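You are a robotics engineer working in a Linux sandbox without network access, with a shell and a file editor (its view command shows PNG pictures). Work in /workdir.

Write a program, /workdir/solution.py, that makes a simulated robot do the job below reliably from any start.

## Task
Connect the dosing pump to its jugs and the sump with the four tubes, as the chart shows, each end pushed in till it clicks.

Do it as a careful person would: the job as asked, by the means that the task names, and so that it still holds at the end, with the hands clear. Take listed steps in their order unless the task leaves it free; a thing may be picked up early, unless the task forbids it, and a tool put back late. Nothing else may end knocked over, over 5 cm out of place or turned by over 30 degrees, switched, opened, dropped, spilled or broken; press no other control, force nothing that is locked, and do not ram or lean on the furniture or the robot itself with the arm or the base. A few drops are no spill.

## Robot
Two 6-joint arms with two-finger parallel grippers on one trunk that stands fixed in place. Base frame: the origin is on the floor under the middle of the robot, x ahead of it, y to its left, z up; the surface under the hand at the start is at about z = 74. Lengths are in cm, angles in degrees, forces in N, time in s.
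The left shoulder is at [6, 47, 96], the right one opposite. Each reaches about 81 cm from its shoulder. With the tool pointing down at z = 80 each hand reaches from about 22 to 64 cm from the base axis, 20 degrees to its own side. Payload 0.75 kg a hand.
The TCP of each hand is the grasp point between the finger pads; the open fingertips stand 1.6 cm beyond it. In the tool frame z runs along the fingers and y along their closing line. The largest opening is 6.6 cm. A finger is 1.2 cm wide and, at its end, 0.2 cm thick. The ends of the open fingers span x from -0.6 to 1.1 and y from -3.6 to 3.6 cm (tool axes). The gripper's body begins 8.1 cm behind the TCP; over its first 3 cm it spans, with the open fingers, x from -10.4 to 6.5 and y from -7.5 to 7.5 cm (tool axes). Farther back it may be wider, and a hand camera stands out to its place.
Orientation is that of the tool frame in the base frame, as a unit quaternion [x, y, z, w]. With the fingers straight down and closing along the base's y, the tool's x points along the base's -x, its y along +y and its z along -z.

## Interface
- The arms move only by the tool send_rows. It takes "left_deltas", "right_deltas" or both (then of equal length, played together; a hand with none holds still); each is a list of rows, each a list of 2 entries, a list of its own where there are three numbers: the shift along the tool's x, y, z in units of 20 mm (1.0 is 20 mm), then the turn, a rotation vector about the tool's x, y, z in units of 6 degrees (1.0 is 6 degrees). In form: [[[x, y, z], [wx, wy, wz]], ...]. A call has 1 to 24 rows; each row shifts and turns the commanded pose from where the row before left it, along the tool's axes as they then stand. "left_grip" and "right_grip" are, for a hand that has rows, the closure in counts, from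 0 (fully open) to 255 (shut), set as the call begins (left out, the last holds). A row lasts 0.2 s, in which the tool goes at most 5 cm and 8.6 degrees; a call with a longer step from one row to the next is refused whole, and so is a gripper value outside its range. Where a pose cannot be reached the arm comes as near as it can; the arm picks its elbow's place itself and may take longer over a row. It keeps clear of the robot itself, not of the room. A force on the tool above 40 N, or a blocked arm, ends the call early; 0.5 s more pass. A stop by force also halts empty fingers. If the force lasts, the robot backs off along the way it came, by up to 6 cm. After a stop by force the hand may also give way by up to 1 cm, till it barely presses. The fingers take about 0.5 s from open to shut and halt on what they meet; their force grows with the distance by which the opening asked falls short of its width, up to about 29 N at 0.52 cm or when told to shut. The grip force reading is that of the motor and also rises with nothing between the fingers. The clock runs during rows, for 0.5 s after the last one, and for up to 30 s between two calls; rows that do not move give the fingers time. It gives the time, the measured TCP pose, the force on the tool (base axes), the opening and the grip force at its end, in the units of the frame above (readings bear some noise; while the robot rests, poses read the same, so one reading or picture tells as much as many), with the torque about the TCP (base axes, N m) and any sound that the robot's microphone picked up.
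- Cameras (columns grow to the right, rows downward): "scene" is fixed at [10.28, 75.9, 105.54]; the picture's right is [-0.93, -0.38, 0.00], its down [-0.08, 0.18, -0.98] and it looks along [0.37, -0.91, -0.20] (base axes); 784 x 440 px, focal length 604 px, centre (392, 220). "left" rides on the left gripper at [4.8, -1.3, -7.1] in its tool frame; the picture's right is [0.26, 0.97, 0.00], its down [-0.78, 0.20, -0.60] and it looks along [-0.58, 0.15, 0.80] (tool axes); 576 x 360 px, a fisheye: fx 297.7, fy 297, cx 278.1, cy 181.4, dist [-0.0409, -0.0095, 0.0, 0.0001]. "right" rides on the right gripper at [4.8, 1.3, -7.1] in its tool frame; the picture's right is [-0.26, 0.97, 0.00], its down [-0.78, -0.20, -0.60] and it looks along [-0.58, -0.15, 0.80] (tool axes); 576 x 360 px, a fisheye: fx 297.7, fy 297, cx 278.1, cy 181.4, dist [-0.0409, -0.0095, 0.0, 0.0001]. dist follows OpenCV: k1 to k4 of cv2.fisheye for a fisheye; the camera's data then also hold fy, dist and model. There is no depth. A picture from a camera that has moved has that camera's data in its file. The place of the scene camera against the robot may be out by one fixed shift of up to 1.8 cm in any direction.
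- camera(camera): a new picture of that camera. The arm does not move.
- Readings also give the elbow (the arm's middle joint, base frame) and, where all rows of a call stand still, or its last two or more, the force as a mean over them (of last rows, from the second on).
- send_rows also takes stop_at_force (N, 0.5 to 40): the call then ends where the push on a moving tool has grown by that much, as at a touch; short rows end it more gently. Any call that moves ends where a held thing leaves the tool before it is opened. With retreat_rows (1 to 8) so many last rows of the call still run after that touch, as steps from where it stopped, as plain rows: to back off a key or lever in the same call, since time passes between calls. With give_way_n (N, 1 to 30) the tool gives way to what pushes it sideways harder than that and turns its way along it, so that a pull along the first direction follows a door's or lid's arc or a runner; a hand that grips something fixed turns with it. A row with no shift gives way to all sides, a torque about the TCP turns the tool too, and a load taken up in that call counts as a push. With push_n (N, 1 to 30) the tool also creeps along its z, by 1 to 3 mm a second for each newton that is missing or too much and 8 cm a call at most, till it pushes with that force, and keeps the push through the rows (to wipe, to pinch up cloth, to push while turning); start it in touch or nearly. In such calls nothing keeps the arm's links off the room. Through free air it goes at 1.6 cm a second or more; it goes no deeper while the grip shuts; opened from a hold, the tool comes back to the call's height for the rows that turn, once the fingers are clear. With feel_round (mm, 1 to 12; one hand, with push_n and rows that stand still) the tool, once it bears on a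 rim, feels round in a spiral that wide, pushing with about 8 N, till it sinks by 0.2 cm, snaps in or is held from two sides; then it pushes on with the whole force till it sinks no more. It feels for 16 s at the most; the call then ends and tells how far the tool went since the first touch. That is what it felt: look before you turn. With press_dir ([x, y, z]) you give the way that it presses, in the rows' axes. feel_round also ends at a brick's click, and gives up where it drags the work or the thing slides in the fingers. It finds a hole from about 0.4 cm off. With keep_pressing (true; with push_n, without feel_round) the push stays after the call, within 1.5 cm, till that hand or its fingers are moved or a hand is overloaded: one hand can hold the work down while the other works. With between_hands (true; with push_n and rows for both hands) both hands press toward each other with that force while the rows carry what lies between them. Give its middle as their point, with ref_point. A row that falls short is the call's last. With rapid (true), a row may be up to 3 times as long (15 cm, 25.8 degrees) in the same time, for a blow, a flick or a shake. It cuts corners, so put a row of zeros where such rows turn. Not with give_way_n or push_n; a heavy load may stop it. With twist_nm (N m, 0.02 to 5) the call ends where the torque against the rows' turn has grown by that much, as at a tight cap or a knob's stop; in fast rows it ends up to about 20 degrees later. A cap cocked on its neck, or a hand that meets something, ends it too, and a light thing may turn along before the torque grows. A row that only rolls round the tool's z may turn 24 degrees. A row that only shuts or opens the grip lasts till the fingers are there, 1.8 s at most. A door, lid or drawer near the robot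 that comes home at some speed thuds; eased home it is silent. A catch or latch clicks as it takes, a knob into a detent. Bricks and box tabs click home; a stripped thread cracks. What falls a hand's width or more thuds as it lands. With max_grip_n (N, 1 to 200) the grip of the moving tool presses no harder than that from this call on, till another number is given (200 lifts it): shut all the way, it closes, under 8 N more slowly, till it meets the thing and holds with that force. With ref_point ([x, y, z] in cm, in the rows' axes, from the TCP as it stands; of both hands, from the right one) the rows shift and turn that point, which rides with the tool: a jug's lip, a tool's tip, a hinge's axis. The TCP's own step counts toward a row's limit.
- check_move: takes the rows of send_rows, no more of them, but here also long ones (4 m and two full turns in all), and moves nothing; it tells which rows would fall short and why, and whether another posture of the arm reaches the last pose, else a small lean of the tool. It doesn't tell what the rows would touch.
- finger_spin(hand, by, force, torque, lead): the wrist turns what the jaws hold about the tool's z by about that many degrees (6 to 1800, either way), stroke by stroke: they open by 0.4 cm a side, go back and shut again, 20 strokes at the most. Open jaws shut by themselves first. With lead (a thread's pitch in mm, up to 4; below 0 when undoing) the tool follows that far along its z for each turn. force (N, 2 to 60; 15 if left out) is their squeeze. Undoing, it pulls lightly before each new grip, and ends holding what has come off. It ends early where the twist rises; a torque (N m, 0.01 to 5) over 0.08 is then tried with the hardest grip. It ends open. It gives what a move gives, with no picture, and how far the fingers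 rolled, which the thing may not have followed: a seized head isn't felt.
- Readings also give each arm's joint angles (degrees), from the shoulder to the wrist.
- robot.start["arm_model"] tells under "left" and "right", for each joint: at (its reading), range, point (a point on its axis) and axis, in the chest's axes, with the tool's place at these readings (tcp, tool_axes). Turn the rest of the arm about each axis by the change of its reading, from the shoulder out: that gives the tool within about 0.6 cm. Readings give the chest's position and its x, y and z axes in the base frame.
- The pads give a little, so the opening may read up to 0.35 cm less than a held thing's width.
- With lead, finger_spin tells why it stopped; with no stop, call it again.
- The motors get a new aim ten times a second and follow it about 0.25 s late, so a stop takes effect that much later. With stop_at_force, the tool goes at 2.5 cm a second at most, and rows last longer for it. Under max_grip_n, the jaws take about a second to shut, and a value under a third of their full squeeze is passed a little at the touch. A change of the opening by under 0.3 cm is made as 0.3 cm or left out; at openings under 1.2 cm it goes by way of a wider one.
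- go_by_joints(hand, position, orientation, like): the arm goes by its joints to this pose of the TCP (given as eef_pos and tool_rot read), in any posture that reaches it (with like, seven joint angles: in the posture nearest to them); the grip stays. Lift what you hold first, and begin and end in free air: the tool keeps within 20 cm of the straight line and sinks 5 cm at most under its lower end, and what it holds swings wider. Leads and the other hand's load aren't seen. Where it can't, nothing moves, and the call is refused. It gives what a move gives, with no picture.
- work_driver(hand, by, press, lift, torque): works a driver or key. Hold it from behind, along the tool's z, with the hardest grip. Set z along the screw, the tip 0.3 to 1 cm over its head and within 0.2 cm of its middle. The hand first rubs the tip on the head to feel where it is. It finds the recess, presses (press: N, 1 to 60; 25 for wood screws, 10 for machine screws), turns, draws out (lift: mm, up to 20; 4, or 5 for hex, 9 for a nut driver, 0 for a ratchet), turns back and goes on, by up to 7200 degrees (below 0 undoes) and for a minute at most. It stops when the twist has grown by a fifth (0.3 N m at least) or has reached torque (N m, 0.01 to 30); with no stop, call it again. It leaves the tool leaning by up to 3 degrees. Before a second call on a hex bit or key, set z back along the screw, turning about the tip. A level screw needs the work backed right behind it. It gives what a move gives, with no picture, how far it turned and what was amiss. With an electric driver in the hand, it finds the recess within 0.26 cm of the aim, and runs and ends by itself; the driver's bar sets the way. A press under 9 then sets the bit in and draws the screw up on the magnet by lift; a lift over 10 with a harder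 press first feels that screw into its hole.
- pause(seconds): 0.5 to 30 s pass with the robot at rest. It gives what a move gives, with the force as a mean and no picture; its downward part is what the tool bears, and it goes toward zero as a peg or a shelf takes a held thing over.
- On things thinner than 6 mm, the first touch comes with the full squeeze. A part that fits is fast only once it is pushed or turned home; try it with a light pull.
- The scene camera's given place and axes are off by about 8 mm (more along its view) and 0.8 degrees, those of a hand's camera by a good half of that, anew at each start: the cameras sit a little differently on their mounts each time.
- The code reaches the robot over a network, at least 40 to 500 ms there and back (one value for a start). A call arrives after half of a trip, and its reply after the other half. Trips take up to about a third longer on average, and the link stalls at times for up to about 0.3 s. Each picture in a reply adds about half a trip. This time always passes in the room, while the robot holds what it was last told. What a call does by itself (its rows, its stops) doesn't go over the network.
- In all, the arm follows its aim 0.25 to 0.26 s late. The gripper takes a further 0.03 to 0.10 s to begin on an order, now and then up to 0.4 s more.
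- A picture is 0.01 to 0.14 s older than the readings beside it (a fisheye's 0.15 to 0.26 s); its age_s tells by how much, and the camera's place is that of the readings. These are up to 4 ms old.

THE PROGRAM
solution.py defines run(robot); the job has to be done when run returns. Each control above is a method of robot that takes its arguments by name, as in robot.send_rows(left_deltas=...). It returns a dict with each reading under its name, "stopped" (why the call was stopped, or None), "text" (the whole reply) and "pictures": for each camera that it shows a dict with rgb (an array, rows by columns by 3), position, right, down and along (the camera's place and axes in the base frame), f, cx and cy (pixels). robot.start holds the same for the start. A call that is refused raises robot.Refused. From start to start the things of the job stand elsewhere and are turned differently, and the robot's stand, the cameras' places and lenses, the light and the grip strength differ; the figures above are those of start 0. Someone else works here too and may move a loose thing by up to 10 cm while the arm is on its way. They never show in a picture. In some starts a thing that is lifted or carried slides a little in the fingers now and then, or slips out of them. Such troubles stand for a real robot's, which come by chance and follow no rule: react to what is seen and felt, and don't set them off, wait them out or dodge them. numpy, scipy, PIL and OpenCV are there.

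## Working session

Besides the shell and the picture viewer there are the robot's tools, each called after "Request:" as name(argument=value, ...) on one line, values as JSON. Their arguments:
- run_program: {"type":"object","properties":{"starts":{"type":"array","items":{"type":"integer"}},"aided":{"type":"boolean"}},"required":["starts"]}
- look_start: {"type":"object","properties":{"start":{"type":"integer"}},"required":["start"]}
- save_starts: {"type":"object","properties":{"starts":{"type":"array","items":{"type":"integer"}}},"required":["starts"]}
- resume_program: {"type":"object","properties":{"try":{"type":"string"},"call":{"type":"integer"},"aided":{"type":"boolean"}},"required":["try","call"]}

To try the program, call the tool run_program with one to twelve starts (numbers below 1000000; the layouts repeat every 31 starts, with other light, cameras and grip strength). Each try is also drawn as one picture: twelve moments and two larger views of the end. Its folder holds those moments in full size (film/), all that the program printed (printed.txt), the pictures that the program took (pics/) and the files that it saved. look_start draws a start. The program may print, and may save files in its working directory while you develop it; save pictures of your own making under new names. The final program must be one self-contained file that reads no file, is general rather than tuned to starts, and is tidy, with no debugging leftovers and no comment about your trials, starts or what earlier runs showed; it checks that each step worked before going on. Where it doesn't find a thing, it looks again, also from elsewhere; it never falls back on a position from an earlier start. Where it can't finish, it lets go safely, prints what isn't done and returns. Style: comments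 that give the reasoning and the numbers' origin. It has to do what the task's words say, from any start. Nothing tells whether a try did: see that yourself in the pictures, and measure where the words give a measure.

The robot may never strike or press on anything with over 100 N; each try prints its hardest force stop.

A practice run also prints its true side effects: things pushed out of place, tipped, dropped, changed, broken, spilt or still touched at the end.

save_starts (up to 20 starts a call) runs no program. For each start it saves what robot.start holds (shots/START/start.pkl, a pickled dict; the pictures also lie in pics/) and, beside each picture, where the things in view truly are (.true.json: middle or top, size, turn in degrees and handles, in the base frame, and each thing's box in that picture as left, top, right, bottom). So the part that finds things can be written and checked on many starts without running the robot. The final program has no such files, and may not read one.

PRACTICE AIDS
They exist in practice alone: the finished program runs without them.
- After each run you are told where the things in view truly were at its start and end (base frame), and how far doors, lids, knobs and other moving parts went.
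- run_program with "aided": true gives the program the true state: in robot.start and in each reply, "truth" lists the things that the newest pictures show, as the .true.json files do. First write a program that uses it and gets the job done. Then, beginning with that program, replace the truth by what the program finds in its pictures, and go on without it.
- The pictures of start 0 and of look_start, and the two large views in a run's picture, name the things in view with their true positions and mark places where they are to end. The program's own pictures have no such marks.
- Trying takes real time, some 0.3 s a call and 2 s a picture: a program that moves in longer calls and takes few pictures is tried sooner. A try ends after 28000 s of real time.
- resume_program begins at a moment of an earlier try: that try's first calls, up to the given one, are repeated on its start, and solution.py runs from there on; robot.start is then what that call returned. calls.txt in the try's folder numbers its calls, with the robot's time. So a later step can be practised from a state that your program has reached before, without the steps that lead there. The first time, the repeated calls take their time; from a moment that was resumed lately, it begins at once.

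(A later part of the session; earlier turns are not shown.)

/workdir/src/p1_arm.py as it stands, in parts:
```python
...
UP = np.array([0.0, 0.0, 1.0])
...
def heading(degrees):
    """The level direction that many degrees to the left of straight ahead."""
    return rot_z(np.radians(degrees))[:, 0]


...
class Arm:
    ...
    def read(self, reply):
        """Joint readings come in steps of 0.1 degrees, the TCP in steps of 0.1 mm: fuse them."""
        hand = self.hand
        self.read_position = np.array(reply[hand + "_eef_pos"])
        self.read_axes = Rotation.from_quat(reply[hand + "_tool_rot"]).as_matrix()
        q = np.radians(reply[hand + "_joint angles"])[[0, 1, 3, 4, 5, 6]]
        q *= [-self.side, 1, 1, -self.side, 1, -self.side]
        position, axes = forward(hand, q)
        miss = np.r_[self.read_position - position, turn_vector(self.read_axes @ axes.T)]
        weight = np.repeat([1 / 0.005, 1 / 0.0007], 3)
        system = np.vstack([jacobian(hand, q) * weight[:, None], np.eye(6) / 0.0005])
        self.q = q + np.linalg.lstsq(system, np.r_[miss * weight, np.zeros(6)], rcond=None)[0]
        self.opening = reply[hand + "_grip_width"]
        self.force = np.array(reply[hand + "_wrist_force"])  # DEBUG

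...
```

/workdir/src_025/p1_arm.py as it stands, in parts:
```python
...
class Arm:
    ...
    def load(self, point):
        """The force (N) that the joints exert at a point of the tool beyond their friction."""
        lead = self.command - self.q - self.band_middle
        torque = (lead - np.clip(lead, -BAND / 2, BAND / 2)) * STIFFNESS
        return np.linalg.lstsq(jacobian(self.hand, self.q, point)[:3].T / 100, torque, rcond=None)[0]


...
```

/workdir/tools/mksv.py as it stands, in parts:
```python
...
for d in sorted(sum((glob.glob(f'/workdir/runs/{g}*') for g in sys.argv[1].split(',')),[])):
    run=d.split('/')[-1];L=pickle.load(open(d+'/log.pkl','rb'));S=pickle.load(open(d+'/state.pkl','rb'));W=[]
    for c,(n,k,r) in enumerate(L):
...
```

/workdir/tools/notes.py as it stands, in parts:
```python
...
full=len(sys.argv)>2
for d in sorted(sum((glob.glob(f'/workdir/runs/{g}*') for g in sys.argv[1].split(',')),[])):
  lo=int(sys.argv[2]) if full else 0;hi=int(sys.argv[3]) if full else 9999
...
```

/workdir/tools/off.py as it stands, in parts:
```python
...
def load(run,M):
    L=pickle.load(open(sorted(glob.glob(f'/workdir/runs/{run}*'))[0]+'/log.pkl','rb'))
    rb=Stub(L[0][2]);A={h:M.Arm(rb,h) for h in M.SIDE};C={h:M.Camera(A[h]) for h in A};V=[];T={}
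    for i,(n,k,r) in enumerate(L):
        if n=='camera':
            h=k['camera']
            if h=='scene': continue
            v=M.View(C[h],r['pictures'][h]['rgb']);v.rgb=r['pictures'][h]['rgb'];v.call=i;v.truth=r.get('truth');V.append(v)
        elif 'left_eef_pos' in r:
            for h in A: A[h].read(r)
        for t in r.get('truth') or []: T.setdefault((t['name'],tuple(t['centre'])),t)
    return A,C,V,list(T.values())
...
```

View /workdir/v/a.png

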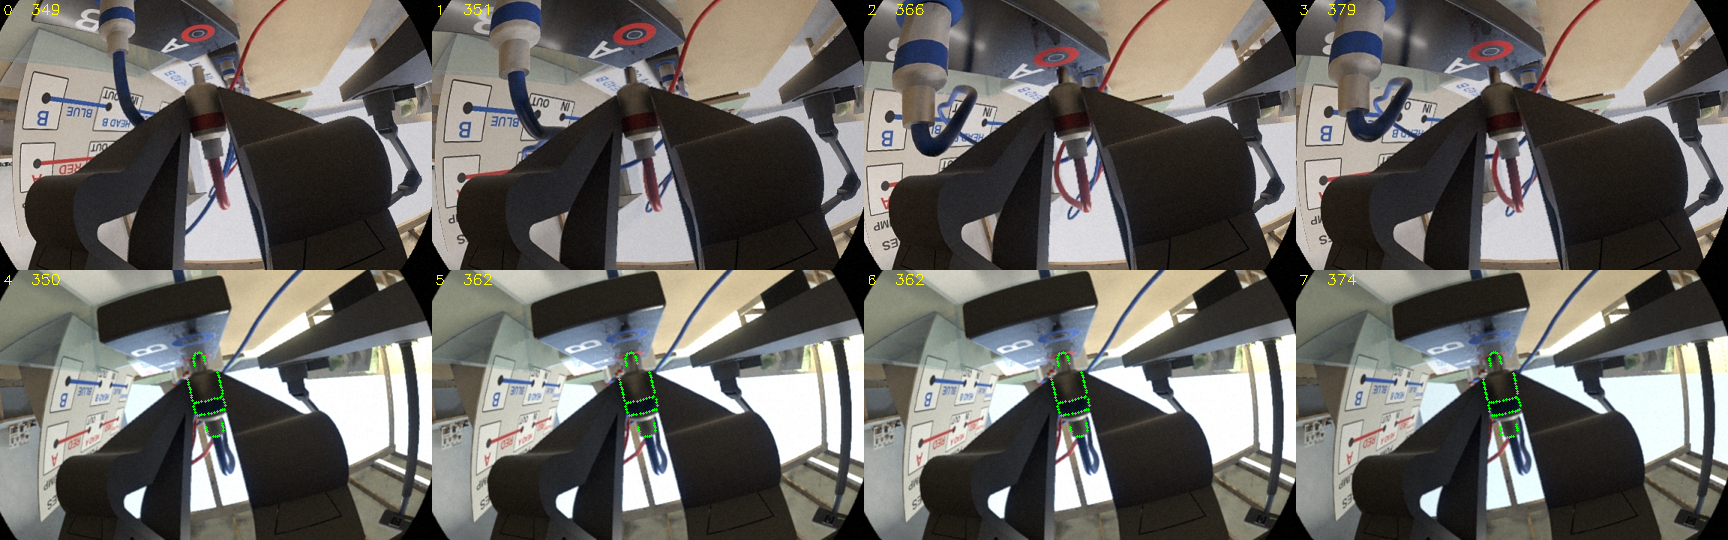

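```bash
cd /workdir/tools && cat > t31.py <<'E'
"""true miss (forth, aside) of the plug at each first try, hold drift, ring share"""
from off import *
from p1_arm import heading,UP
for d in sorted(sum((glob.glob(f'/workdir/runs/{g}*') for g in sys.argv[1].split(',')),[])):
    L=pickle.load(open(d+'/log.pkl','rb'));N=pickle.load(open(d+'/state.pkl','rb'))['notes'];out=[]
    W=[i for i,n in enumerate(N) if n[1][0]=='way']
    for a,b in zip(W,W[1:]+[len(N)]):
        seg=N[a:b];at=[n for n in seg if n[1][0]=='at'];pr=[n for n in seg if n[1][0]=='press' and 'snap' in n[1][4]]
        if not at or not pr: continue
        def plug(i,near=None):
            P=[np.array(t['centre']) for t in L[i][2]['truth'] if 'plug' in t['name']];h=seg[0][1][2][1]
            k=i
            while L[k][0]=='camera': k-=1
            return min(P,key=lambda p:np.linalg.norm(p-L[k][2][h+'_eef_pos']))
        az=[n for n in seg if n[1][0]=='insert'][-1][1][3];ah=heading(az);sd=np.cross(UP,ah)
        e=plug(at[0][0])-plug(pr[0][0]);own=at[0][1][3]
        H=[n[1] for n in seg if n[1][0]=='held' and n[0]<=at[0][0]];tip=lambda h:h[1]+2.63*h[2];ax=H[0][2];acr=np.array([-ax[2],0,ax[0]])
        dr=tip(H[-1])-tip(H[0]);R=[n[1] for n in seg if n[1][0]=='ring' and n[0]<=at[0][0]]
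        s='%s%s %.2f,%.2f (own %.2f,%.2f)'%(seg[0][1][1].replace(' ','')[:7],'*'*(len(at)-1),e@ah,e@sd,own@ah,own@sd)
        if len(H)>1: s+=' drift %.2f,%.2f'%(dr@acr,dr@ax)
        if R[-1][2]<.8: s+=' ring%.2f'%R[-1][2]
        if len(at)>1 or len(H)>1 or R[-1][2]<.8 or len(sys.argv)>2: out.append(s.replace('0.','.'))
    print(d.split('start')[1],'; '.join(out))
E
python t31.py 025,027; python notes.py 027_start134 336 380 | grep -v "^$" | cut -c1-120
```

```text
100 sumpA .13,.06 (own .03,.01) drift -.06,.00
101 
102 
103 bufferj .00,.00 (own -.02,.01) drift -.12,.01; calcium .00,.00 (own .06,.04) drift -.12,-.00 ring.79; sumpB -.03,-.09 (own -.04,-.01) drift -.14,-.00
104 sumpB*** .49,-.09 (own -.00,-.04) drift -.62,.01
105 bufferj -.10,.10 (own -.01,.04) drift -.20,-.01 ring.64; sumpB .00,.00 (own .00,-.02) drift -.16,-.00
108 
109 
95 calcium .00,.00 (own .01,-.00) drift -.13,.01 ring.77; sumpA -.03,-.09 (own -.05,-.03) drift .01,.00; sumpB .10,-.02 (own .05,.04) drift -.14,-.01
96 calcium .00,.00 (own .01,.01) drift -.16,.01
98 
99 calcium .00,.00 (own .01,-.00) drift -.10,-.01
110 
111 bufferj .00,.00 (own -.06,-.02) drift -.23,-.01; sumpB .00,.00 (own .01,-.03) drift -.10,-.00
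113 bufferj .06,.13 (own -.01,.20) drift -.12,-.00; sumpA .00,.00 (own -.02,-.00) drift -.10,-.01
116 
118 
120 sumpB .09,-.03 (own .00,-.00) drift -.12,-.01
123 sumpA .00,.00 (own -.05,.02) drift -.03,-.00
127 
129 
132 sumpA* .28,-.10 (own .02,-.01) drift -.38,.00
134 pumpBin .00,.00 (own -.10,.03) ring.70; sumpB*** .38,-.17 (own -.02,-.05) drift -.11,-.00 ring.78
135 
## 027_start134
336 hang [31.00 -33.46 111.00] 170.00 0 [28.98 -13.60 93.02 -1.45 100.54 107.29]
338 hang [31.00 -33.46 111.00] 170.00 0 [29.40 -13.18 92.91 -1.69 101.43 -72.98]
339 hang [31.00 -33.46 111.00] 170.00 0 [-4.53 -37.46 128.51 51.54 70.98 -142.89]
340 hang [36.59 -33.46 111.00] 170.00 0 [-3.68 -24.59 120.48 52.87 68.00 -145.35]
341 hang [42.49 -34.50 92.55] 170.00 1 [-4.66 5.01 126.79 66.14 56.81 -171.89]
341 insert sump B right 100
344 hold change 1.04
344 held [-.40 .05 .84] [.88 -.02 .47] (.44 .41) err[.24 -.18 -.10]
344 ring [-.02 .13 .01] .93
346 hold change .19
346 held [-.59 .03 1.03] [.86 -.00 .52] (.54 .36) err[.16 .13 -.02]
346 ring [-.03 .20 -.01] .81
350 hold change .45
350 held [-.58 .03 1.03] [.86 -.00 .51] (.51 .35) err[.23 .17 -.02]
350 ring [-.01 .26 -.01] .78
354 at 0 0 [.06 -.01 .04] [.01 -.01 -1.00] <3:0.05 5:0.04 7:0.04>
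362 hold change .17
362 held [-.57 .04 1.02] [.86 -.00 .52] (.49 .30) err[.18 .09 -.08]
362 ring [-.00 .37 -.06] .76
366 at -.20 0 [.07 -.21 .05] [.02 .00 -1.00] <3:0.05 5:0.04 7:0.04>
374 hold change .92
374 held [-.56 -.02 1.00] [.85 .02 .52] (.50 .29) err[.22 .08 -.07]
374 ring [-.01 .36 -.05] .77
378 at .20 0 [.02 .22 .05] [.00 .00 -1.00]
```

```bash
cd /workdir; ls; wc -l src/*.py; cat tools/build.py; cat dev_solution.py
```

```text
dev_solution.py
final.py
held.pkl
pics
runs
shots
solution.py
src
src_021
src_023
src_025
start0
tools
v
  303 src/p1_arm.py
  409 src/p2_see.py
  173 src/p3_map.py
  288 src/p4_room.py
  547 src/p5_job.py
 1720 total
import re
parts=[open(f'/workdir/src/{p}.py').read() for p in ('p1_arm','p2_see','p3_map','p4_room','p5_job')]
s='\n\n'.join('\n'.join(l for l in p.splitlines() if '# PART' not in l and '# DEBUG' not in l).strip()+'\n' for p in parts)
assert 'note(' not in s
open('/workdir/final.py','w').write(s);compile(s,'final','exec');print(len(s.splitlines()),'lines')
import sys;sys.path.insert(0,'/workdir/tools');sys.path.insert(0,'/workdir/src')
import dbg,p5_job
def run(robot): dbg.harness(p5_job,robot)
```

```bash
cd /workdir; cat src/p1_arm.py
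```

```text
import copy

import cv2
import numpy as np
from scipy.spatial.transform import Rotation

# ---------------------------------------------------------------------------------------
# Geometry and kinematics (cm and radians)
# ---------------------------------------------------------------------------------------

UP = np.array([0.0, 0.0, 1.0])
ORIGIN = np.zeros(3)
TABLE = 74.0
SIDE = {"left": 1, "right": -1}
SHOULDER = {"left": np.array([6.0, 47.0, 96.0]), "right": np.array([6.0, -47.0, 96.0])}

# Link sizes and joint ranges as robot.start["arm_model"] gives them. The third of the
# seven joint readings is a locked joint and is left out.
UPPER_ARM = np.array([5.955, 0.0, 30.0])
FOREARM = 30.0
HAND = 19.975
JOINT_MIN = np.radians([-175, -104, 2, -175, -105, -175])
JOINT_MAX = np.radians([175, 70, 178, 175, 126, 175])
FINGERS_DOWN = np.diag([-1.0, 1.0, -1.0])


def unit(v):
    return v / np.linalg.norm(v, axis=-1, keepdims=True)


def ramp(x, low, high):
    """0 below low, 1 above high, linear between."""
    return np.clip((x - low) / (high - low), 0, 1)


def wrap(angle):
    return (angle + np.pi) % (2 * np.pi) - np.pi


def rot_x(a):
    c, s = np.cos(a), np.sin(a)
    return np.array([[1, 0, 0], [0, c, -s], [0, s, c]])


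def rot_y(a):
    c, s = np.cos(a), np.sin(a)
    return np.array([[c, 0, s], [0, 1, 0], [-s, 0, c]])


def rot_z(a):
    c, s = np.cos(a), np.sin(a)
    return np.array([[c, -s, 0], [s, c, 0], [0, 0, 1]])


def turn(vector):
    """The rotation matrix of a rotation vector."""
    return cv2.Rodrigues(np.asarray(vector, float))[0]


def turn_vector(matrix):
    return Rotation.from_matrix(matrix).as_rotvec()


def heading(degrees):
    """The level direction that many degrees to the left of straight ahead."""
    return rot_z(np.radians(degrees))[:, 0]


def bearing(v):
    return np.degrees(np.arctan2(v[1], v[0]))


def forward(hand, q):
    """TCP position and tool axes at the joint angles q."""
    upper = rot_z(q[0]) @ rot_y(q[1])
    fore = upper @ rot_y(q[2])
    tool = fore @ rot_z(q[3]) @ rot_y(q[4]) @ rot_z(q[5])
    return SHOULDER[hand] + upper @ UPPER_ARM + fore[:, 2] * FOREARM + tool[:, 2] * HAND, tool


def inverse(hand, position, axes):
    """Joint angles for a pose, or None. The elbow is up and the wrist always bent the same
    way, so that no move has to pass through the straight, singular wrist."""
    wrist = position - HAND * axes[:, 2] - SHOULDER[hand]
    upper = np.linalg.norm(UPPER_ARM)
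    crank = np.arctan2(UPPER_ARM[0], UPPER_ARM[2])
    cosine = (wrist @ wrist - upper ** 2 - FOREARM ** 2) / (2 * upper * FOREARM)
    if abs(cosine) > 1:
        return None
    bend = np.arccos(cosine)
    waist = np.arctan2(wrist[1], wrist[0])
    shoulder = (np.arctan2(np.hypot(wrist[0], wrist[1]), wrist[2]) - crank
                - np.arctan2(FOREARM * np.sin(bend), upper + FOREARM * cosine))
    elbow = bend + crank
    m = (rot_z(waist) @ rot_y(shoulder + elbow)).T @ axes
    return np.array([waist, shoulder, elbow, np.arctan2(m[1, 2], m[0, 2]),
                     np.arccos(np.clip(m[2, 2], -1, 1)), np.arctan2(m[2, 1], -m[2, 0])])


def jacobian(hand, q, point=ORIGIN):
    """How a point of the tool shifts (cm) and the tool turns for each radian of each joint."""
    upper = rot_z(q[0]) @ rot_y(q[1])
    fore = upper @ rot_y(q[2])
    position, tool = forward(hand, q)
    elbow = SHOULDER[hand] + upper @ UPPER_ARM
    wrist = position - HAND * tool[:, 2]
    axes = np.array([UP, upper[:, 1], upper[:, 1], fore[:, 2], (fore @ rot_z(q[3]))[:, 1], tool[:, 2]])
    pivots = np.array([SHOULDER[hand], SHOULDER[hand], elbow, wrist, wrist, wrist])
    return np.vstack([np.cross(axes, position + tool @ point - pivots).T, axes.T])


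def joint_margin(q):
    """Degrees left to the nearest joint stop, the straight wrist, the stretched elbow, or the
    elbow folded so far that the hand meets its own shoulder."""
    if q is None:
        return -180.0
    room = [*(q - JOINT_MIN), *(JOINT_MAX - q), q[4] - np.radians(8), q[2] - np.radians(22), np.radians(156) - q[2]]
    return np.degrees(min(room))


# ---------------------------------------------------------------------------------------
# One arm
# ---------------------------------------------------------------------------------------

# Friction lets each joint rest anywhere in a band round its aim. These are the bands' widths,
# where they lie under the arm's own weight, and the joints' stiffness (N m per radian), as
# the joint and force readings show them.
BAND = np.radians([0.55, 1.15, 0.9, 0.35, 0.25, 0.8])
BAND_MIDDLE = np.radians([0.0, -0.5, -0.3, 0.0, -0.3, 0.0])
STIFFNESS = np.array([90.0, 215.0, 180.0, 50.0, 100.0, 10.0])


class Trouble(Exception):
    """A step did not work; the message says which."""


class Arm:
    """Moves one arm in true coordinates, allowing for its calibration and its friction."""

    def __init__(self, robot, hand):
        self.robot, self.hand, self.side = robot, hand, SIDE[hand]
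        # Joint offsets (6), the camera's shift (3) and turn (3) on its mount, the stand's shift (3).
        self.errors = np.zeros(15)
        self.band_middle = BAND_MIDDLE.copy()
        self.heard = ""
        self.read(robot.start)
        self.take_measured_as_command()

    def read(self, reply):
        """Joint readings come in steps of 0.1 degrees, the TCP in steps of 0.1 mm: fuse them."""
        hand = self.hand
        self.read_position = np.array(reply[hand + "_eef_pos"])
        self.read_axes = Rotation.from_quat(reply[hand + "_tool_rot"]).as_matrix()
        q = np.radians(reply[hand + "_joint angles"])[[0, 1, 3, 4, 5, 6]]
        q *= [-self.side, 1, 1, -self.side, 1, -self.side]
        position, axes = forward(hand, q)
        miss = np.r_[self.read_position - position, turn_vector(self.read_axes @ axes.T)]
        weight = np.repeat([1 / 0.005, 1 / 0.0007], 3)
        system = np.vstack([jacobian(hand, q) * weight[:, None], np.eye(6) / 0.0005])
        self.q = q + np.linalg.lstsq(system, np.r_[miss * weight, np.zeros(6)], rcond=None)[0]
        self.opening = reply[hand + "_grip_width"]
        self.force = np.array(reply[hand + "_wrist_force"])  # DEBUG

    def take_measured_as_command(self):
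        self.command = self.q.copy()
        self.command_position, self.command_axes = self.read_position, self.read_axes

    def pose(self, point=ORIGIN, q=None):
        """Where a point of the tool truly is, and the tool's true axes."""
        position, axes = forward(self.hand, (self.q if q is None else q) + self.errors[:6])
        return position + self.errors[12:] + axes @ point, axes

    def joints_for(self, position, axes, point=ORIGIN):
        """The joint readings at which that point of the tool truly has this pose, or None."""
        q = inverse(self.hand, position - axes @ point - self.errors[12:], axes)
        return None if q is None else q - self.errors[:6]

    def send(self, poses, grip=None, free=True, **options):
        """Plays commanded poses as rows. In free air, the joints that moved show one edge of
        their friction band, which keeps the estimate of the band up to date."""
        before = self.q
        if grip is not None:
            options[self.hand + "_grip"] = int(np.clip(255 * (1 - grip / 6.6), 0, 255))
        for first in range(0, len(poses), 24):
            rows = []
            for position, axes in poses[first:first + 24]:
                # The robot takes shifts in steps of 0.1 mm, so the rest is carried over.
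                shift = np.round(self.command_axes.T @ (position - self.command_position), 2)
                spin = np.degrees(turn_vector(self.command_axes.T @ axes))
                rows.append([(shift / 2).tolist(), (spin / 6).tolist()])
                self.command_position = self.command_position + self.command_axes @ shift
                self.command_axes = axes
            try:
                reply = self.robot.send_rows(**{self.hand + "_deltas": rows}, **options)
            except self.robot.Refused as refusal:
                self.take_measured_as_command()
                raise Trouble(f"a move of the {self.hand} arm was refused: {refusal}")
            self.read(reply)
            self.heard += " ".join(line for line in reply["text"].splitlines() if "heard" in line)
            if reply["stopped"] or "out of reach" in reply["text"]:
                self.take_measured_as_command()
                raise Trouble(f"the {self.hand} arm stopped: {reply['stopped'] or 'out of reach'}")
        self.command = inverse(self.hand, self.command_position, self.command_axes)
        if free:
            lead, moved = self.command - self.q, self.q - before
            trust = np.select([abs(moved) > 0.02, abs(moved) > 0.002], [1.0, 0.6])
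            middle = self.band_middle + trust * (lead - np.sign(moved) * BAND / 2 - self.band_middle)
            self.band_middle = np.clip(middle, lead - BAND / 2 - 0.001, lead + BAND / 2 + 0.001)

    def follow(self, commands, step=3.6, rest=1, **options):
        """Goes through a list of joint aims in rows of at most step cm and 7.5 degrees."""
        poses, last = [], self.command
        for command in commands:
            count = 1
            while True:
                part = [forward(self.hand, last + (command - last) * t) for t in np.linspace(0, 1, count + 1)]
                if all(np.linalg.norm(b[0] - a[0]) <= step and np.trace(a[1].T @ b[1]) > 1 + 2 * np.cos(0.13)
                       for a, b in zip(part, part[1:])) and abs(command - last).max() < 0.2 * count:
                    break
                count += 1
            poses += part[1:]
            last = command
        self.send(poses + poses[-1:] * rest, **options)

    def aim_for(self, q, sense):
        """The aim at which the joints, going in this sense, come to rest at q."""
        return q + self.band_middle + np.clip(sense / 0.003, -1, 1) * BAND / 2

    def route(self, start, goal, point, bow=ORIGIN):
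        """Joint angles from start to goal that keep a point of the tool on a straight line (or
        on an arch, that far off it), while the wrist turns the way its joints allow."""
        (a, _), (b, _) = self.pose(point, start), self.pose(point, goal)
        count = int(max(np.linalg.norm(b - a) / 3.0, abs(goal - start).max() / 0.12)) + 1
        path = []
        for t in np.linspace(0, 1, count + 1)[1:]:
            q = start + (goal - start) * t
            target = a + (b - a) * t + np.array(bow) * np.sin(np.pi * t)
            for _ in range(4):
                # Damped steps of the three large joints stay smooth near the end of the reach.
                j = jacobian(self.hand, q, point)[:3, :3]
                q[:3] += np.linalg.solve(j.T @ j + 9 * np.eye(3), j.T @ (target - self.pose(point, q)[0]))
            q[2] = max(q[2], min(start[2], goal[2], np.radians(22)))
            path.append(q)
        return path

    def travel(self, path, **options):
        previous = path[-2] if len(path) > 1 else self.q
        aims = [q + self.band_middle for q in path[:-1]] + [self.aim_for(path[-1], path[-1] - previous)]
        self.follow(aims, **options)

    def move(self, position, axes, point=ORIGIN, **options):
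        goal = self.joints_for(position, axes, point)
        if joint_margin(goal) < 0:
            raise Trouble(f"the {self.hand} arm cannot reach {np.round(position)}")
        self.travel(self.route(self.q, goal, point), **options)

    def nudge(self, target, point, step=0.6, rest=1, **options):
        """A fine move of a point of the tool. Any change of the commanded orientation stirs the
        wrist by some tenths of a degree, so only the position is commanded, and chosen such
        that the joints, with their friction bands, end with the point on the target."""
        wrist_jacobian = jacobian(self.hand, self.q, np.array([0, 0, -HAND]))[:3, :3]
        wanted, expected, best = self.q.copy(), self.q, None
        for damping in (1, 1, 1, 0.5, 0.5, 0.5, 0.5, 0.5):
            wanted[:3] += damping * np.linalg.solve(wrist_jacobian, target - self.pose(point, expected)[0])
            sense = (wanted - self.q) / 0.0006
            aim = wanted + self.band_middle + np.where(abs(sense) > 1, np.sign(sense), 0.6 * sense) * BAND / 2
            position, axes = forward(self.hand, aim)
            position = position + (self.command_axes - axes)[:, 2] * HAND
            aim = inverse(self.hand, position, self.command_axes) - self.band_middle
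            expected = np.clip(self.q, aim - BAND / 2, aim + BAND / 2)
            miss = np.linalg.norm((target - self.pose(point, expected)[0]) * [1, 1, 0.5])
            if best is None or miss < best[0]:
                best = miss, position
        way = best[1] - self.command_position
        count = int(np.linalg.norm(way) / step) + 1
        poses = [(self.command_position + way * (i + 1) / count, self.command_axes) for i in range(count)]
        self.send(poses + poses[-1:] * rest, **options)

    def press(self, position, axes, point, force):
        """Holds a pose and pushes with a force (N, mostly down). The arm is far softer one way than
        another, so each joint is wound up by its own share of the load; a plain move
        downward would push sideways nearly as hard as down."""
        q = self.joints_for(position, axes, point)
        sense = self.joints_for(position - UP, axes, point) - q
        torque = jacobian(self.hand, q, point)[:3].T @ force / 100
        self.follow([self.aim_for(q, sense) + torque / STIFFNESS], step=0.4, rest=3, free=False)

    def relax(self, **options):
        """Takes the load off by aiming at where the joints are."""
        self.follow([self.q + self.band_middle], step=0.8, free=False, **options)

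    def set_grip(self, opening):
        self.send([(self.command_position, self.command_axes)] * 4, grip=opening, free=False)


def grasp_axes(along, across, lean):
    """Tool axes for holding a plug whose pin points `along`: the fingers point `across` it,
    leaning by `lean` degrees toward the pin, which lies on the camera's side."""
    c, s = np.cos(np.radians(lean)), np.sin(np.radians(lean))
    x, z = along * c - across * s, along * s + across * c
    return np.column_stack([x, np.cross(z, x), z])
```

```bash
cd /workdir; cat src/p2_see.py
```

```text
from p1_arm import *  # PART

# ---------------------------------------------------------------------------------------
# Pictures
# ---------------------------------------------------------------------------------------

COLOURS = ("red", "blue")
# The table top's colour ratios in white light; they give each camera's white balance.
TABLE_TINT = np.array([1.0, 0.885, 0.735])


def sample(image, pixels):
    """Bilinear look-up of any array of pixels; zero outside the picture."""
    flat = pixels.reshape(-1, 2).astype(np.float32)
    padded = np.vstack([flat, np.zeros((-len(flat) % 512, 2), np.float32)]).reshape(-1, 512, 2)
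    values = cv2.remap(image, padded, None, cv2.INTER_LINEAR)
    return values.reshape((-1,) + image.shape[2:])[:len(flat)].reshape(pixels.shape[:-1] + image.shape[2:])


class Camera:
    """A hand's fisheye camera: its lens, its nominal mount and its white balance."""

    def __init__(self, arm):
        picture = arm.robot.start["pictures"][arm.hand]
        self.arm = arm
        self.focal = np.array([picture["f"], picture["fy"]])
        self.middle = np.array([picture["cx"], picture["cy"]])
        self.distortion = np.array(picture["dist"])
        u, _, v = np.linalg.svd(np.array([picture["right"], picture["down"], picture["along"]], float).T)
        self.mount_axes = arm.read_axes.T @ u @ v
        self.mount_position = arm.read_axes.T @ (np.array(picture["position"]) - arm.read_position)
        self.gains = None

    def mount(self):
        """The calibrated place and axes of the camera in the tool frame."""
        errors = self.arm.errors
        return self.mount_position + errors[6:9], turn(errors[9:12]) @ self.mount_axes

    def stretch(self, angle):
        return 1 + np.polyval([*self.distortion[::-1], 0], angle ** 2)

    def project(self, local):
        radius = np.hypot(local[..., 0], local[..., 1]) + 1e-12
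        angle = np.arctan2(radius, local[..., 2])
        return local[..., :2] * (angle * self.stretch(angle) / radius)[..., None] * self.focal + self.middle

    def unproject(self, pixels):
        flat = (pixels - self.middle) / self.focal
        radius = np.linalg.norm(flat, axis=-1) + 1e-12
        angle = radius
        for _ in range(8):
            angle = radius / self.stretch(angle)
        return np.concatenate([flat * (np.sin(angle) / radius)[..., None], np.cos(angle)[..., None]], -1)

    def look(self):
        return View(self, self.arm.robot.camera(camera=self.arm.hand)["pictures"][self.arm.hand]["rgb"])


class View:
    """One picture, the pose it was taken from, and maps of what its pixels look like."""

    def __init__(self, camera, rgb):
        self.camera, self.q, self.plugs = camera, camera.arm.q.copy(), {}
        self.place()
        if camera.gains is None:
            # The strip between the robot and the things is mostly bare table.
            strip = np.array([[x, y, TABLE] for x in np.arange(26, 42, 0.5) for y in np.arange(-35, 35, 0.5)])
            seen = sample(rgb.astype(np.float32), self.project(strip))
            seen = seen[(seen[:, 0] > 90) & (seen.max(1) < 252)]
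            camera.gains = TABLE_TINT / np.median(seen / seen[:, :1], 0) if len(seen) else np.ones(3)
        self.image = cv2.GaussianBlur(rgb.astype(np.float32), (0, 0), 0.6) * camera.gains.astype(np.float32)
        red, green, blue = np.moveaxis(self.image, -1, 0)
        self.tint = {"red": red - green, "blue": blue - red}
        self.coloured = {"red": ramp((red - green) / (red + 20), 0.2, 0.45),
                         "blue": ramp((blue - red) / (blue + 20), 0.08, 0.33)}
        self.white = ramp(blue / (red + 1), 0.78, 0.9) * ramp(green, 55, 90) * (1 - self.coloured["blue"])
        self.pale = self.image.min(2)

    def place(self):
        position, axes = self.camera.mount()
        self.centre, self.tool = self.camera.arm.pose(position, self.q)
        self.axes = self.tool @ axes

    def in_tool_frame(self):
        """The same picture for things that ride with the hand."""
        view = copy.copy(self)
        view.centre, view.axes = self.camera.mount()
        return view

    def project(self, points):
        return self.camera.project((points - self.centre) @ self.axes)

    def rays(self, pixels):
        return self.camera.unproject(pixels) @ self.axes.T

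    def on_plane(self, pixels, height):
        rays = self.rays(pixels)
        return self.centre + rays * ((height - self.centre[2]) / rays[..., 2])[..., None]

    def slopes(self, points):
        """Pixels per cm along x, y and z at these points."""
        pixels = self.project(points)
        return np.stack([(self.project(points + e * 0.01) - pixels) * 100 for e in np.eye(3)], -1)

    def normals(self, points, tangents, outward):
        """Picture directions square to the tangents of an edge, on its outward side."""
        slopes = self.slopes(points)
        normals = unit(np.einsum("nij,nj->ni", slopes, tangents)[:, ::-1] * [1, -1])
        return normals * np.sign(np.einsum("ni,nij,nj->n", normals, slopes, outward))[:, None], slopes


def find_edges(image, pixels, normals, reach):
    """How far along each normal the image falls most steeply, and how steeply. In a colour
    image any change counts, and the outermost clear one is taken: a highlight on metal has
    far steeper edges than the metal's outline."""
    margin = np.ceil(reach) + 1
    steps = np.arange(-margin, margin + 0.01, 0.5)
    profile = sample(image, pixels[:, None] + steps[:, None] * normals[:, None])
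    fall, steps = profile[:, :-2] - profile[:, 2:], steps[1:-1]
    if image.ndim == 3:
        fall = np.linalg.norm(fall, axis=-1) / np.sqrt(3)
        fall = np.pad(fall, ((0, 0), (1, 1)), constant_values=np.inf)
        peaks = (fall[:, 1:-1] >= fall[:, :-2]) & (fall[:, 1:-1] > fall[:, 2:])
        fall = fall[:, 1:-1]
        clear = peaks & (fall > np.maximum(5, 0.2 * fall.max(1, keepdims=True)))
        liking = fall * np.exp(-0.5 * (steps / (1.2 * reach)) ** 2) + 1000 * clear * (steps + margin)
    else:
        liking = fall * np.exp(-0.5 * (steps / (1.2 * reach)) ** 2)
    index = np.argmax(liking, 1).clip(1, len(steps) - 2)
    before, peak, after = (fall[np.arange(len(index)), index + k] for k in (-1, 0, 1))
    between = np.clip(0.5 * (before - after) / np.minimum(before - 2 * peak + after, -1e-6), -1, 1)
    inside = ((pixels > 3) & (pixels < np.array(image.shape[1::-1]) - 4)).all(1)
    return steps[index] + 0.5 * between, peak * inside


def robust_step(slopes, misses, weights, prior_slopes, prior_misses, scale):
    """A least-squares step in which misses far beyond scale count for little."""
    step = np.zeros(slopes.shape[1])
    for _ in range(5):
        w = weights / (1 + ((misses - slopes @ step) / scale) ** 2)
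        step = np.linalg.solve(slopes.T @ (slopes * w[:, None]) + prior_slopes.T @ prior_slopes,
                               slopes.T @ (w * misses) + prior_slopes.T @ prior_misses)
    return step


# ---------------------------------------------------------------------------------------
# Ports: flat rings round a hole, white on a jug's coloured lid, else coloured on black
# ---------------------------------------------------------------------------------------

RING_OUTER, RING_INNER = 1.1, 0.58
JUG_TOP, PUMP_TOP, SUMP_TOP = 84.5, 81.9, 84.55


def fit_ring(views, colour, on_jug, centre, spread, reaches=(3, 2, 1.5, 1.5)):
    """Fits both edges of a ring in one or more views; spread is how far the centre may move
    along x, y and z. Returns the centre and the share of edge points that agree."""
    angles = np.linspace(0, 2 * np.pi, 48, endpoint=False)
    radial = np.tile(np.column_stack([np.cos(angles), np.sin(angles), 0 * angles]), (2, 1))
    radii, outward = np.repeat([RING_OUTER, RING_INNER], 48), np.repeat([1, -1], 48)
    prior = np.diag(1 / np.r_[spread, 0.3])
    # The unknowns: the centre's shift and how many pixels blur widens the ring by.
    state = np.zeros(4)
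    for reach in reaches:
        rows, misses, weights = [], [], []
        points = centre + state[:3] + radial * radii[:, None]
        for view in views:
            normals, slopes = view.normals(points, np.cross(UP, radial), radial * outward[:, None])
            offset, steepness = find_edges(view.tint[colour] * (-1 if on_jug else 1), view.project(points),
                                           normals, reach)
            rows.append(np.column_stack([np.einsum("ni,nij->nj", normals, slopes), np.ones(96)]))
            misses.append(offset - state[3])
            weights.append(ramp(steepness / max(np.percentile(steepness, 80), 4), 0.2, 0.6))
        rows, misses, weights = map(np.concatenate, (rows, misses, weights))
        step = robust_step(rows, misses, weights / 0.6 ** 2, prior, -prior @ state, 0.3 * reach)
        state += step
    return centre + state[:3], np.mean((weights > 0.5) & (abs(misses - rows @ step) < 0.6))


def find_rings(view, low=(33, -56), high=(72, 50)):
    """All rings between two corners, as (colour, on a jug, centre). The picture is flattened
    onto a plane between the heights of the ports and matched against a ring."""
    scale, height = 8, (PUMP_TOP + JUG_TOP) / 2
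    x, y = np.meshgrid(*(np.arange(a, b, 1 / scale) for a, b in zip(low, high)), indexing="ij")
    plane = np.stack([x, y, np.full_like(x, height)], -1)
    pixels = view.project(plane).astype(np.float32)
    # Seen flatter than 20 degrees or from over 45 cm, a ring is only a few pixels thick.
    distance = np.linalg.norm(plane - view.centre, axis=-1)
    usable = (view.centre[2] - height > 0.34 * distance) & (distance < 45)
    radius = np.hypot(*np.mgrid[-12:13, -12:13]) / scale
    disc, ring = radius <= 1.5, (radius >= RING_INNER) & (radius <= RING_OUTER)
    around, core = disc & (radius > 1.27), (radius > 0.7) & (radius < 1.0)

    def mean(image, mask):
        return cv2.filter2D(image, -1, (mask / mask.sum()).astype(np.float32))

    light = cv2.remap(view.image.max(2), pixels, None, cv2.INTER_LINEAR)
    pale = cv2.remap(view.pale, pixels, None, cv2.INTER_LINEAR)
    looks_right = {True: mean(pale, core) > 1.3 * np.maximum(mean(pale, around), mean(pale, radius < 0.45)),
                   False: mean(light, around) < 1.1 * mean(light, core)}
    found = []
    for colour in COLOURS:
        tint = cv2.remap(np.maximum(view.tint[colour], 0), pixels, None, cv2.INTER_LINEAR)
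        deviation = np.sqrt(np.maximum(mean(tint ** 2, disc) - mean(tint, disc) ** 2, 0) + 9)
        for on_jug in (True, False):
            pattern = ~ring & (radius > 0.4) if on_jug else ring
            pattern = cv2.GaussianBlur(pattern.astype(np.float32), (0, 0), 1.1)
            pattern = (pattern - pattern[disc].mean()) * disc / pattern[disc].std() / disc.sum()
            score = cv2.filter2D(tint, -1, pattern) / deviation * usable * looks_right[on_jug]
            for i, j in zip(*np.nonzero((score > 0.55) & (score >= cv2.dilate(score, np.ones((13, 13)))))):
                centre, share = fit_ring([view], colour, on_jug, plane[i, j], (3, 3, 3))
                if share > 0.6:
                    found.append((colour, on_jug, centre))
    return found


# ---------------------------------------------------------------------------------------
# Plugs: a metal pin, a white body with a coloured band, a white tail and the tube
# ---------------------------------------------------------------------------------------

# Places along the plug's axis from the middle of its band, and radii, measured in close-ups.
PIN_TIP, BODY_FRONT, BAND_HALF, SHOULDER_AT, TAIL_END = 2.63, 1.72, 0.3, -0.65, -1.49
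BODY_RADIUS, TAIL_RADIUS, PIN_RADIUS = 0.75, 0.4, 0.26


class Plug:
    """A plug's colour, the middle of its band and the way its pin points."""

    def __init__(self, colour, centre, axis, score=1.0):
        self.colour, self.centre, self.axis, self.score = colour, centre, axis, score

    def at(self, along):
        return self.centre + self.axis * along

    @property
    def dip(self):
        return np.arcsin(-self.axis[2])

    def moved(self, position, axes):
        return Plug(self.colour, position + axes @ self.centre, axes @ self.axis, self.score)


def rest_height(dip):
    """The band's height over the table when the plug dips by this angle, on its body or pin."""
    return max(BODY_RADIUS * np.cos(dip) + (BODY_FRONT - 0.15) * np.sin(dip),
               PIN_RADIUS + (PIN_TIP - PIN_RADIUS) * np.sin(dip))


def find_plugs(view, colour, dips=(0,), floor=TABLE, near=None, least=0.4):
    """Plugs resting on a floor, best first. Each coloured pixel beside a white one is tried as
    the band, with every heading and dip (degrees), against the look of a plug."""
    coloured = view.coloured[colour]
    rows, columns = np.nonzero((coloured > 0.35) & (cv2.dilate(view.white, np.ones((15, 15))) > 0.6))
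    pixels = np.column_stack([columns, rows]).astype(float)
    pixels = pixels[view.rays(pixels)[:, 2] < -0.4]
    spots = view.on_plane(pixels, floor + 1.4)
    keep = (spots[:, 0] > 15) & (spots[:, 0] < 75) & (abs(spots[:, 1]) < 60)
    if near is not None:
        keep &= np.linalg.norm((spots - near[0])[:, :2], axis=1) < near[1]
    if not keep.any():
        return []
    pixels = pixels[keep][np.unique(np.round(spots[keep, :2] / 0.17), axis=0, return_index=True)[1]]

    def patch(places, angles, radius):
        return [(s, radius * np.sin(np.radians(a)), radius * np.cos(np.radians(a)) - BODY_RADIUS)
                for s in places for a in angles]

    parts = [patch([0], [-45, -20, 0, 20, 45], 0.75), patch([0.7, 1.05, 1.4], [-40, 0, 40], 0.75),
             patch([-0.5], [-25, 0, 25], 0.68) + patch([-1.05], [0], 0.35), patch([-1.9, -2.3], [0], 0.2),
             patch([0, 0.6, 1.2], [-90, 90], 1.15)]
    ends, template = np.cumsum([len(part) for part in parts])[:-1], np.concatenate(parts)
    looks = np.dstack([coloured, view.white]).astype(np.float32)
    best = [(0.0, None, None)] * len(pixels)
    for dip in np.radians(dips):
        height = floor + rest_height(dip)
        spots = view.on_plane(pixels, height + 0.6)
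        toward, slopes = unit(view.centre - spots), view.slopes(spots)
        for angle in range(0, 360, 10):
            axis = heading(angle) * np.cos(dip) - UP * np.sin(dip)
            facing = unit(toward - np.outer(toward @ axis, axis))
            frame = slopes @ np.stack([np.broadcast_to(axis, facing.shape), np.cross(axis, facing), facing], -1)
            seen = sample(looks, pixels[:, None] + template @ frame.transpose(0, 2, 1))
            band, body, tail, tube, beside = (part.mean(1) for part in np.split(seen, ends, 1))
            score = (band[:, 0] * body[:, 1] ** 1.5 * (0.25 + 0.75 * tail[:, 1]) * (1 - tail[:, 0])
                     * (0.4 + 0.6 * tube[:, 0]) * (1 - 0.8 * beside.sum(1).clip(0, 1)))
            for i in np.nonzero(score > least)[0]:
                if score[i] > best[i][0]:
                    ray = spots[i] - BODY_RADIUS * facing[i] - view.centre
                    best[i] = score[i], view.centre + ray * (height - view.centre[2]) / ray[2], axis
    plugs = []
    for score, centre, axis in sorted((b for b in best if b[0]), key=lambda b: -b[0]):
        if all(np.linalg.norm(view.project(centre) - view.project(p.centre))
               > 1.2 * view.camera.focal[0] / np.linalg.norm(centre - view.centre) for p in plugs):
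            plugs.append(Plug(colour, centre, axis, score))
    return plugs


def plug_edges(view, plug):
    """The plug's edges as a view sees them: for each kind the map that falls across them,
    their points, tangents and outward directions."""
    axis, toward = plug.axis, view.centre - plug.centre
    level = toward - (toward @ axis) * axis
    facing = unit(level)
    side = np.cross(axis, facing)

    def arcs(along, radius, span, count, sense):
        angles = np.radians(np.linspace(-span, span, count))[:, None]
        return (plug.at(along) + radius * (facing * np.cos(angles) + side * np.sin(angles)),
                side * np.cos(angles) - facing * np.sin(angles), np.tile(axis * sense, (count, 1)))

    def flanks(first, last, radius, count):
        cosine = radius / np.linalg.norm(level)
        sense = np.repeat([1, -1], count)[:, None]
        along = np.tile(np.linspace(first, last, count), 2)[:, None]
        return (plug.at(along) + radius * (facing * cosine + side * sense * np.sqrt(1 - cosine ** 2)),
                np.tile(axis, (2 * count, 1)), side * sense)

    ball = plug.at(PIN_TIP - PIN_RADIUS)
    sight = unit(view.centre - ball)
    ahead = unit(axis - (axis @ sight) * sight)
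    angles = np.radians([-40, -20, 0, 20, 40])[:, None]
    rim = ahead * np.cos(angles) + np.cross(sight, ahead) * np.sin(angles)
    tint = view.tint[plug.colour]
    return [(tint, *arcs(BAND_HALF, BODY_RADIUS, 60, 11, 1)),
            (tint, *arcs(-BAND_HALF, BODY_RADIUS, 60, 11, -1)),
            (tint, *flanks(-0.15, 0.15, BODY_RADIUS, 3)),
            (view.pale, *flanks(0.45, 1.45, BODY_RADIUS, 9)),
            (tint, *arcs(TAIL_END, TAIL_RADIUS, 22, 4, 1)),
            (view.image, *flanks(-1.35, -1.0, TAIL_RADIUS, 4)),
            (view.image, *flanks(2.05, 2.4, PIN_RADIUS, 4)),
            (view.image, ball + PIN_RADIUS * rim, np.cross(sight, rim), rim)]


def fit_plug(views, plug, up, spread, reaches=(4, 3, 2, 1.5, 1.5)):
    """Fits a plug's edges in one or more views. spread says how far it may shift (cm) along
    its axis, sideways and along `up`, and swing (degrees) sideways and along `up`. The score
    of the result is the share of edge points that agree."""
    sideways = unit(np.cross(up, plug.axis))
    frame = np.column_stack([plug.axis, sideways, np.cross(plug.axis, sideways)])
    prior = np.diag(1 / np.r_[spread[:3], np.radians(spread[3:]), 0.3, 0.3])
    # The unknowns: shift, swing, and how many pixels blur widens the band and the body by.
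    state = np.zeros(7)

    def fitted():
        return Plug(plug.colour, plug.centre + frame @ state[:3], unit(frame @ np.r_[1, state[3:5]]))

    for reach in reaches:
        rows, misses, weights, now = [], [], [], fitted()
        for view in views:
            for kind, (image, points, tangents, outward) in enumerate(plug_edges(view, now)):
                normals, slopes = view.normals(points, tangents, outward)
                offset, steepness = find_edges(image, view.project(points), normals, reach)
                shift = np.einsum("ni,nij->nj", normals, slopes)
                swing = np.cross(points - now.centre, shift) @ np.column_stack([frame[:, 2], -frame[:, 1]])
                blur = np.tile([image is view.tint[plug.colour], image is view.pale], (len(points), 1))
                rows.append(np.column_stack([shift @ frame, swing, blur]))
                misses.append(offset - blur @ state[5:])
                weights.append(ramp(steepness, 2, 8))
        rows, misses, weights = map(np.concatenate, (rows, misses, weights))
        step = robust_step(rows, misses, weights / 0.7 ** 2, prior, -prior @ state, 0.35 * reach)
        state += step
    result = fitted()
    result.score = np.mean((weights > 0.5) & (abs(misses - rows @ step) < 0.9))
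    return result


def settle(view, plug):
    """Refines a plug in one view and slides it along the line of sight till it rests on the table."""
    plug = fit_plug([view], plug, UP, (0.5, 0.5, 0.5, 20, 20), (3, 2, 1.5))
    ray, height = plug.centre - view.centre, TABLE + rest_height(max(0, plug.dip))
    return Plug(plug.colour, view.centre + ray * (height - view.centre[2]) / ray[2], plug.axis)


def triangulate(views, plugs):
    """The plug that two views show as these two, or None if their lines of sight do not meet."""
    eyes = np.array([view.centre for view in views])
    rays = unit(np.array([plug.centre for plug in plugs]) - eyes)
    lengths = np.linalg.lstsq(rays.T * [1, -1], eyes[1] - eyes[0], rcond=None)[0]
    ends = eyes + rays * lengths[:, None]
    if np.linalg.norm(ends[0] - ends[1]) > 0.6 or not 0.2 < ends[0][2] - TABLE < 12:
        return None
    # The axis lies in one plane through each camera.
    planes = unit(np.cross(rays, [plug.axis for plug in plugs]))
    axis = np.linalg.solve(planes.T @ planes + 0.03 * np.eye(3), plugs[0].axis + plugs[1].axis)
    return Plug(plugs[0].colour, ends.mean(0), unit(axis))


def see_plugs(views, colour, around):
    """Plugs in any attitude, within 30 cm of a place, that the last view and an earlier one agree on."""
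    for view in views:
        if colour not in view.plugs:
            view.plugs[colour] = [settle(view, plug) for plug in find_plugs(
                view, colour, (0, 20, 35, 50, 65), near=(around, 30), least=0.3)[:6]]
    found = []
    for other in views[:-1]:
        pair = [views[-1], other]
        ours, theirs = (view.plugs[colour] for view in pair)
        for guess in ours + theirs + [triangulate(pair, (a, b)) for a in ours for b in theirs]:
            if guess is not None:
                plug = fit_plug(pair, guess, UP, (0.6, 0.6, 0.6, 20, 20), (6, 4, 3, 2, 1.5, 1.5))
                hover = plug.centre[2] - TABLE - rest_height(max(0, plug.dip))
                if plug.score > 0.55 and hover > -0.6:
                    found.append((plug.score - 0.1 * min(abs(hover), 2), plug))
    plugs = []
    for _, plug in sorted(found, key=lambda entry: -entry[0]):
        # Two plugs side by side also seem to meet at a false height, on the same lines of sight.
        if all(unit(plug.centre - view.centre) @ unit(known.centre - view.centre) < 0.999
               for known in plugs for view in views):
            plugs.append(plug)
    return plugs
```

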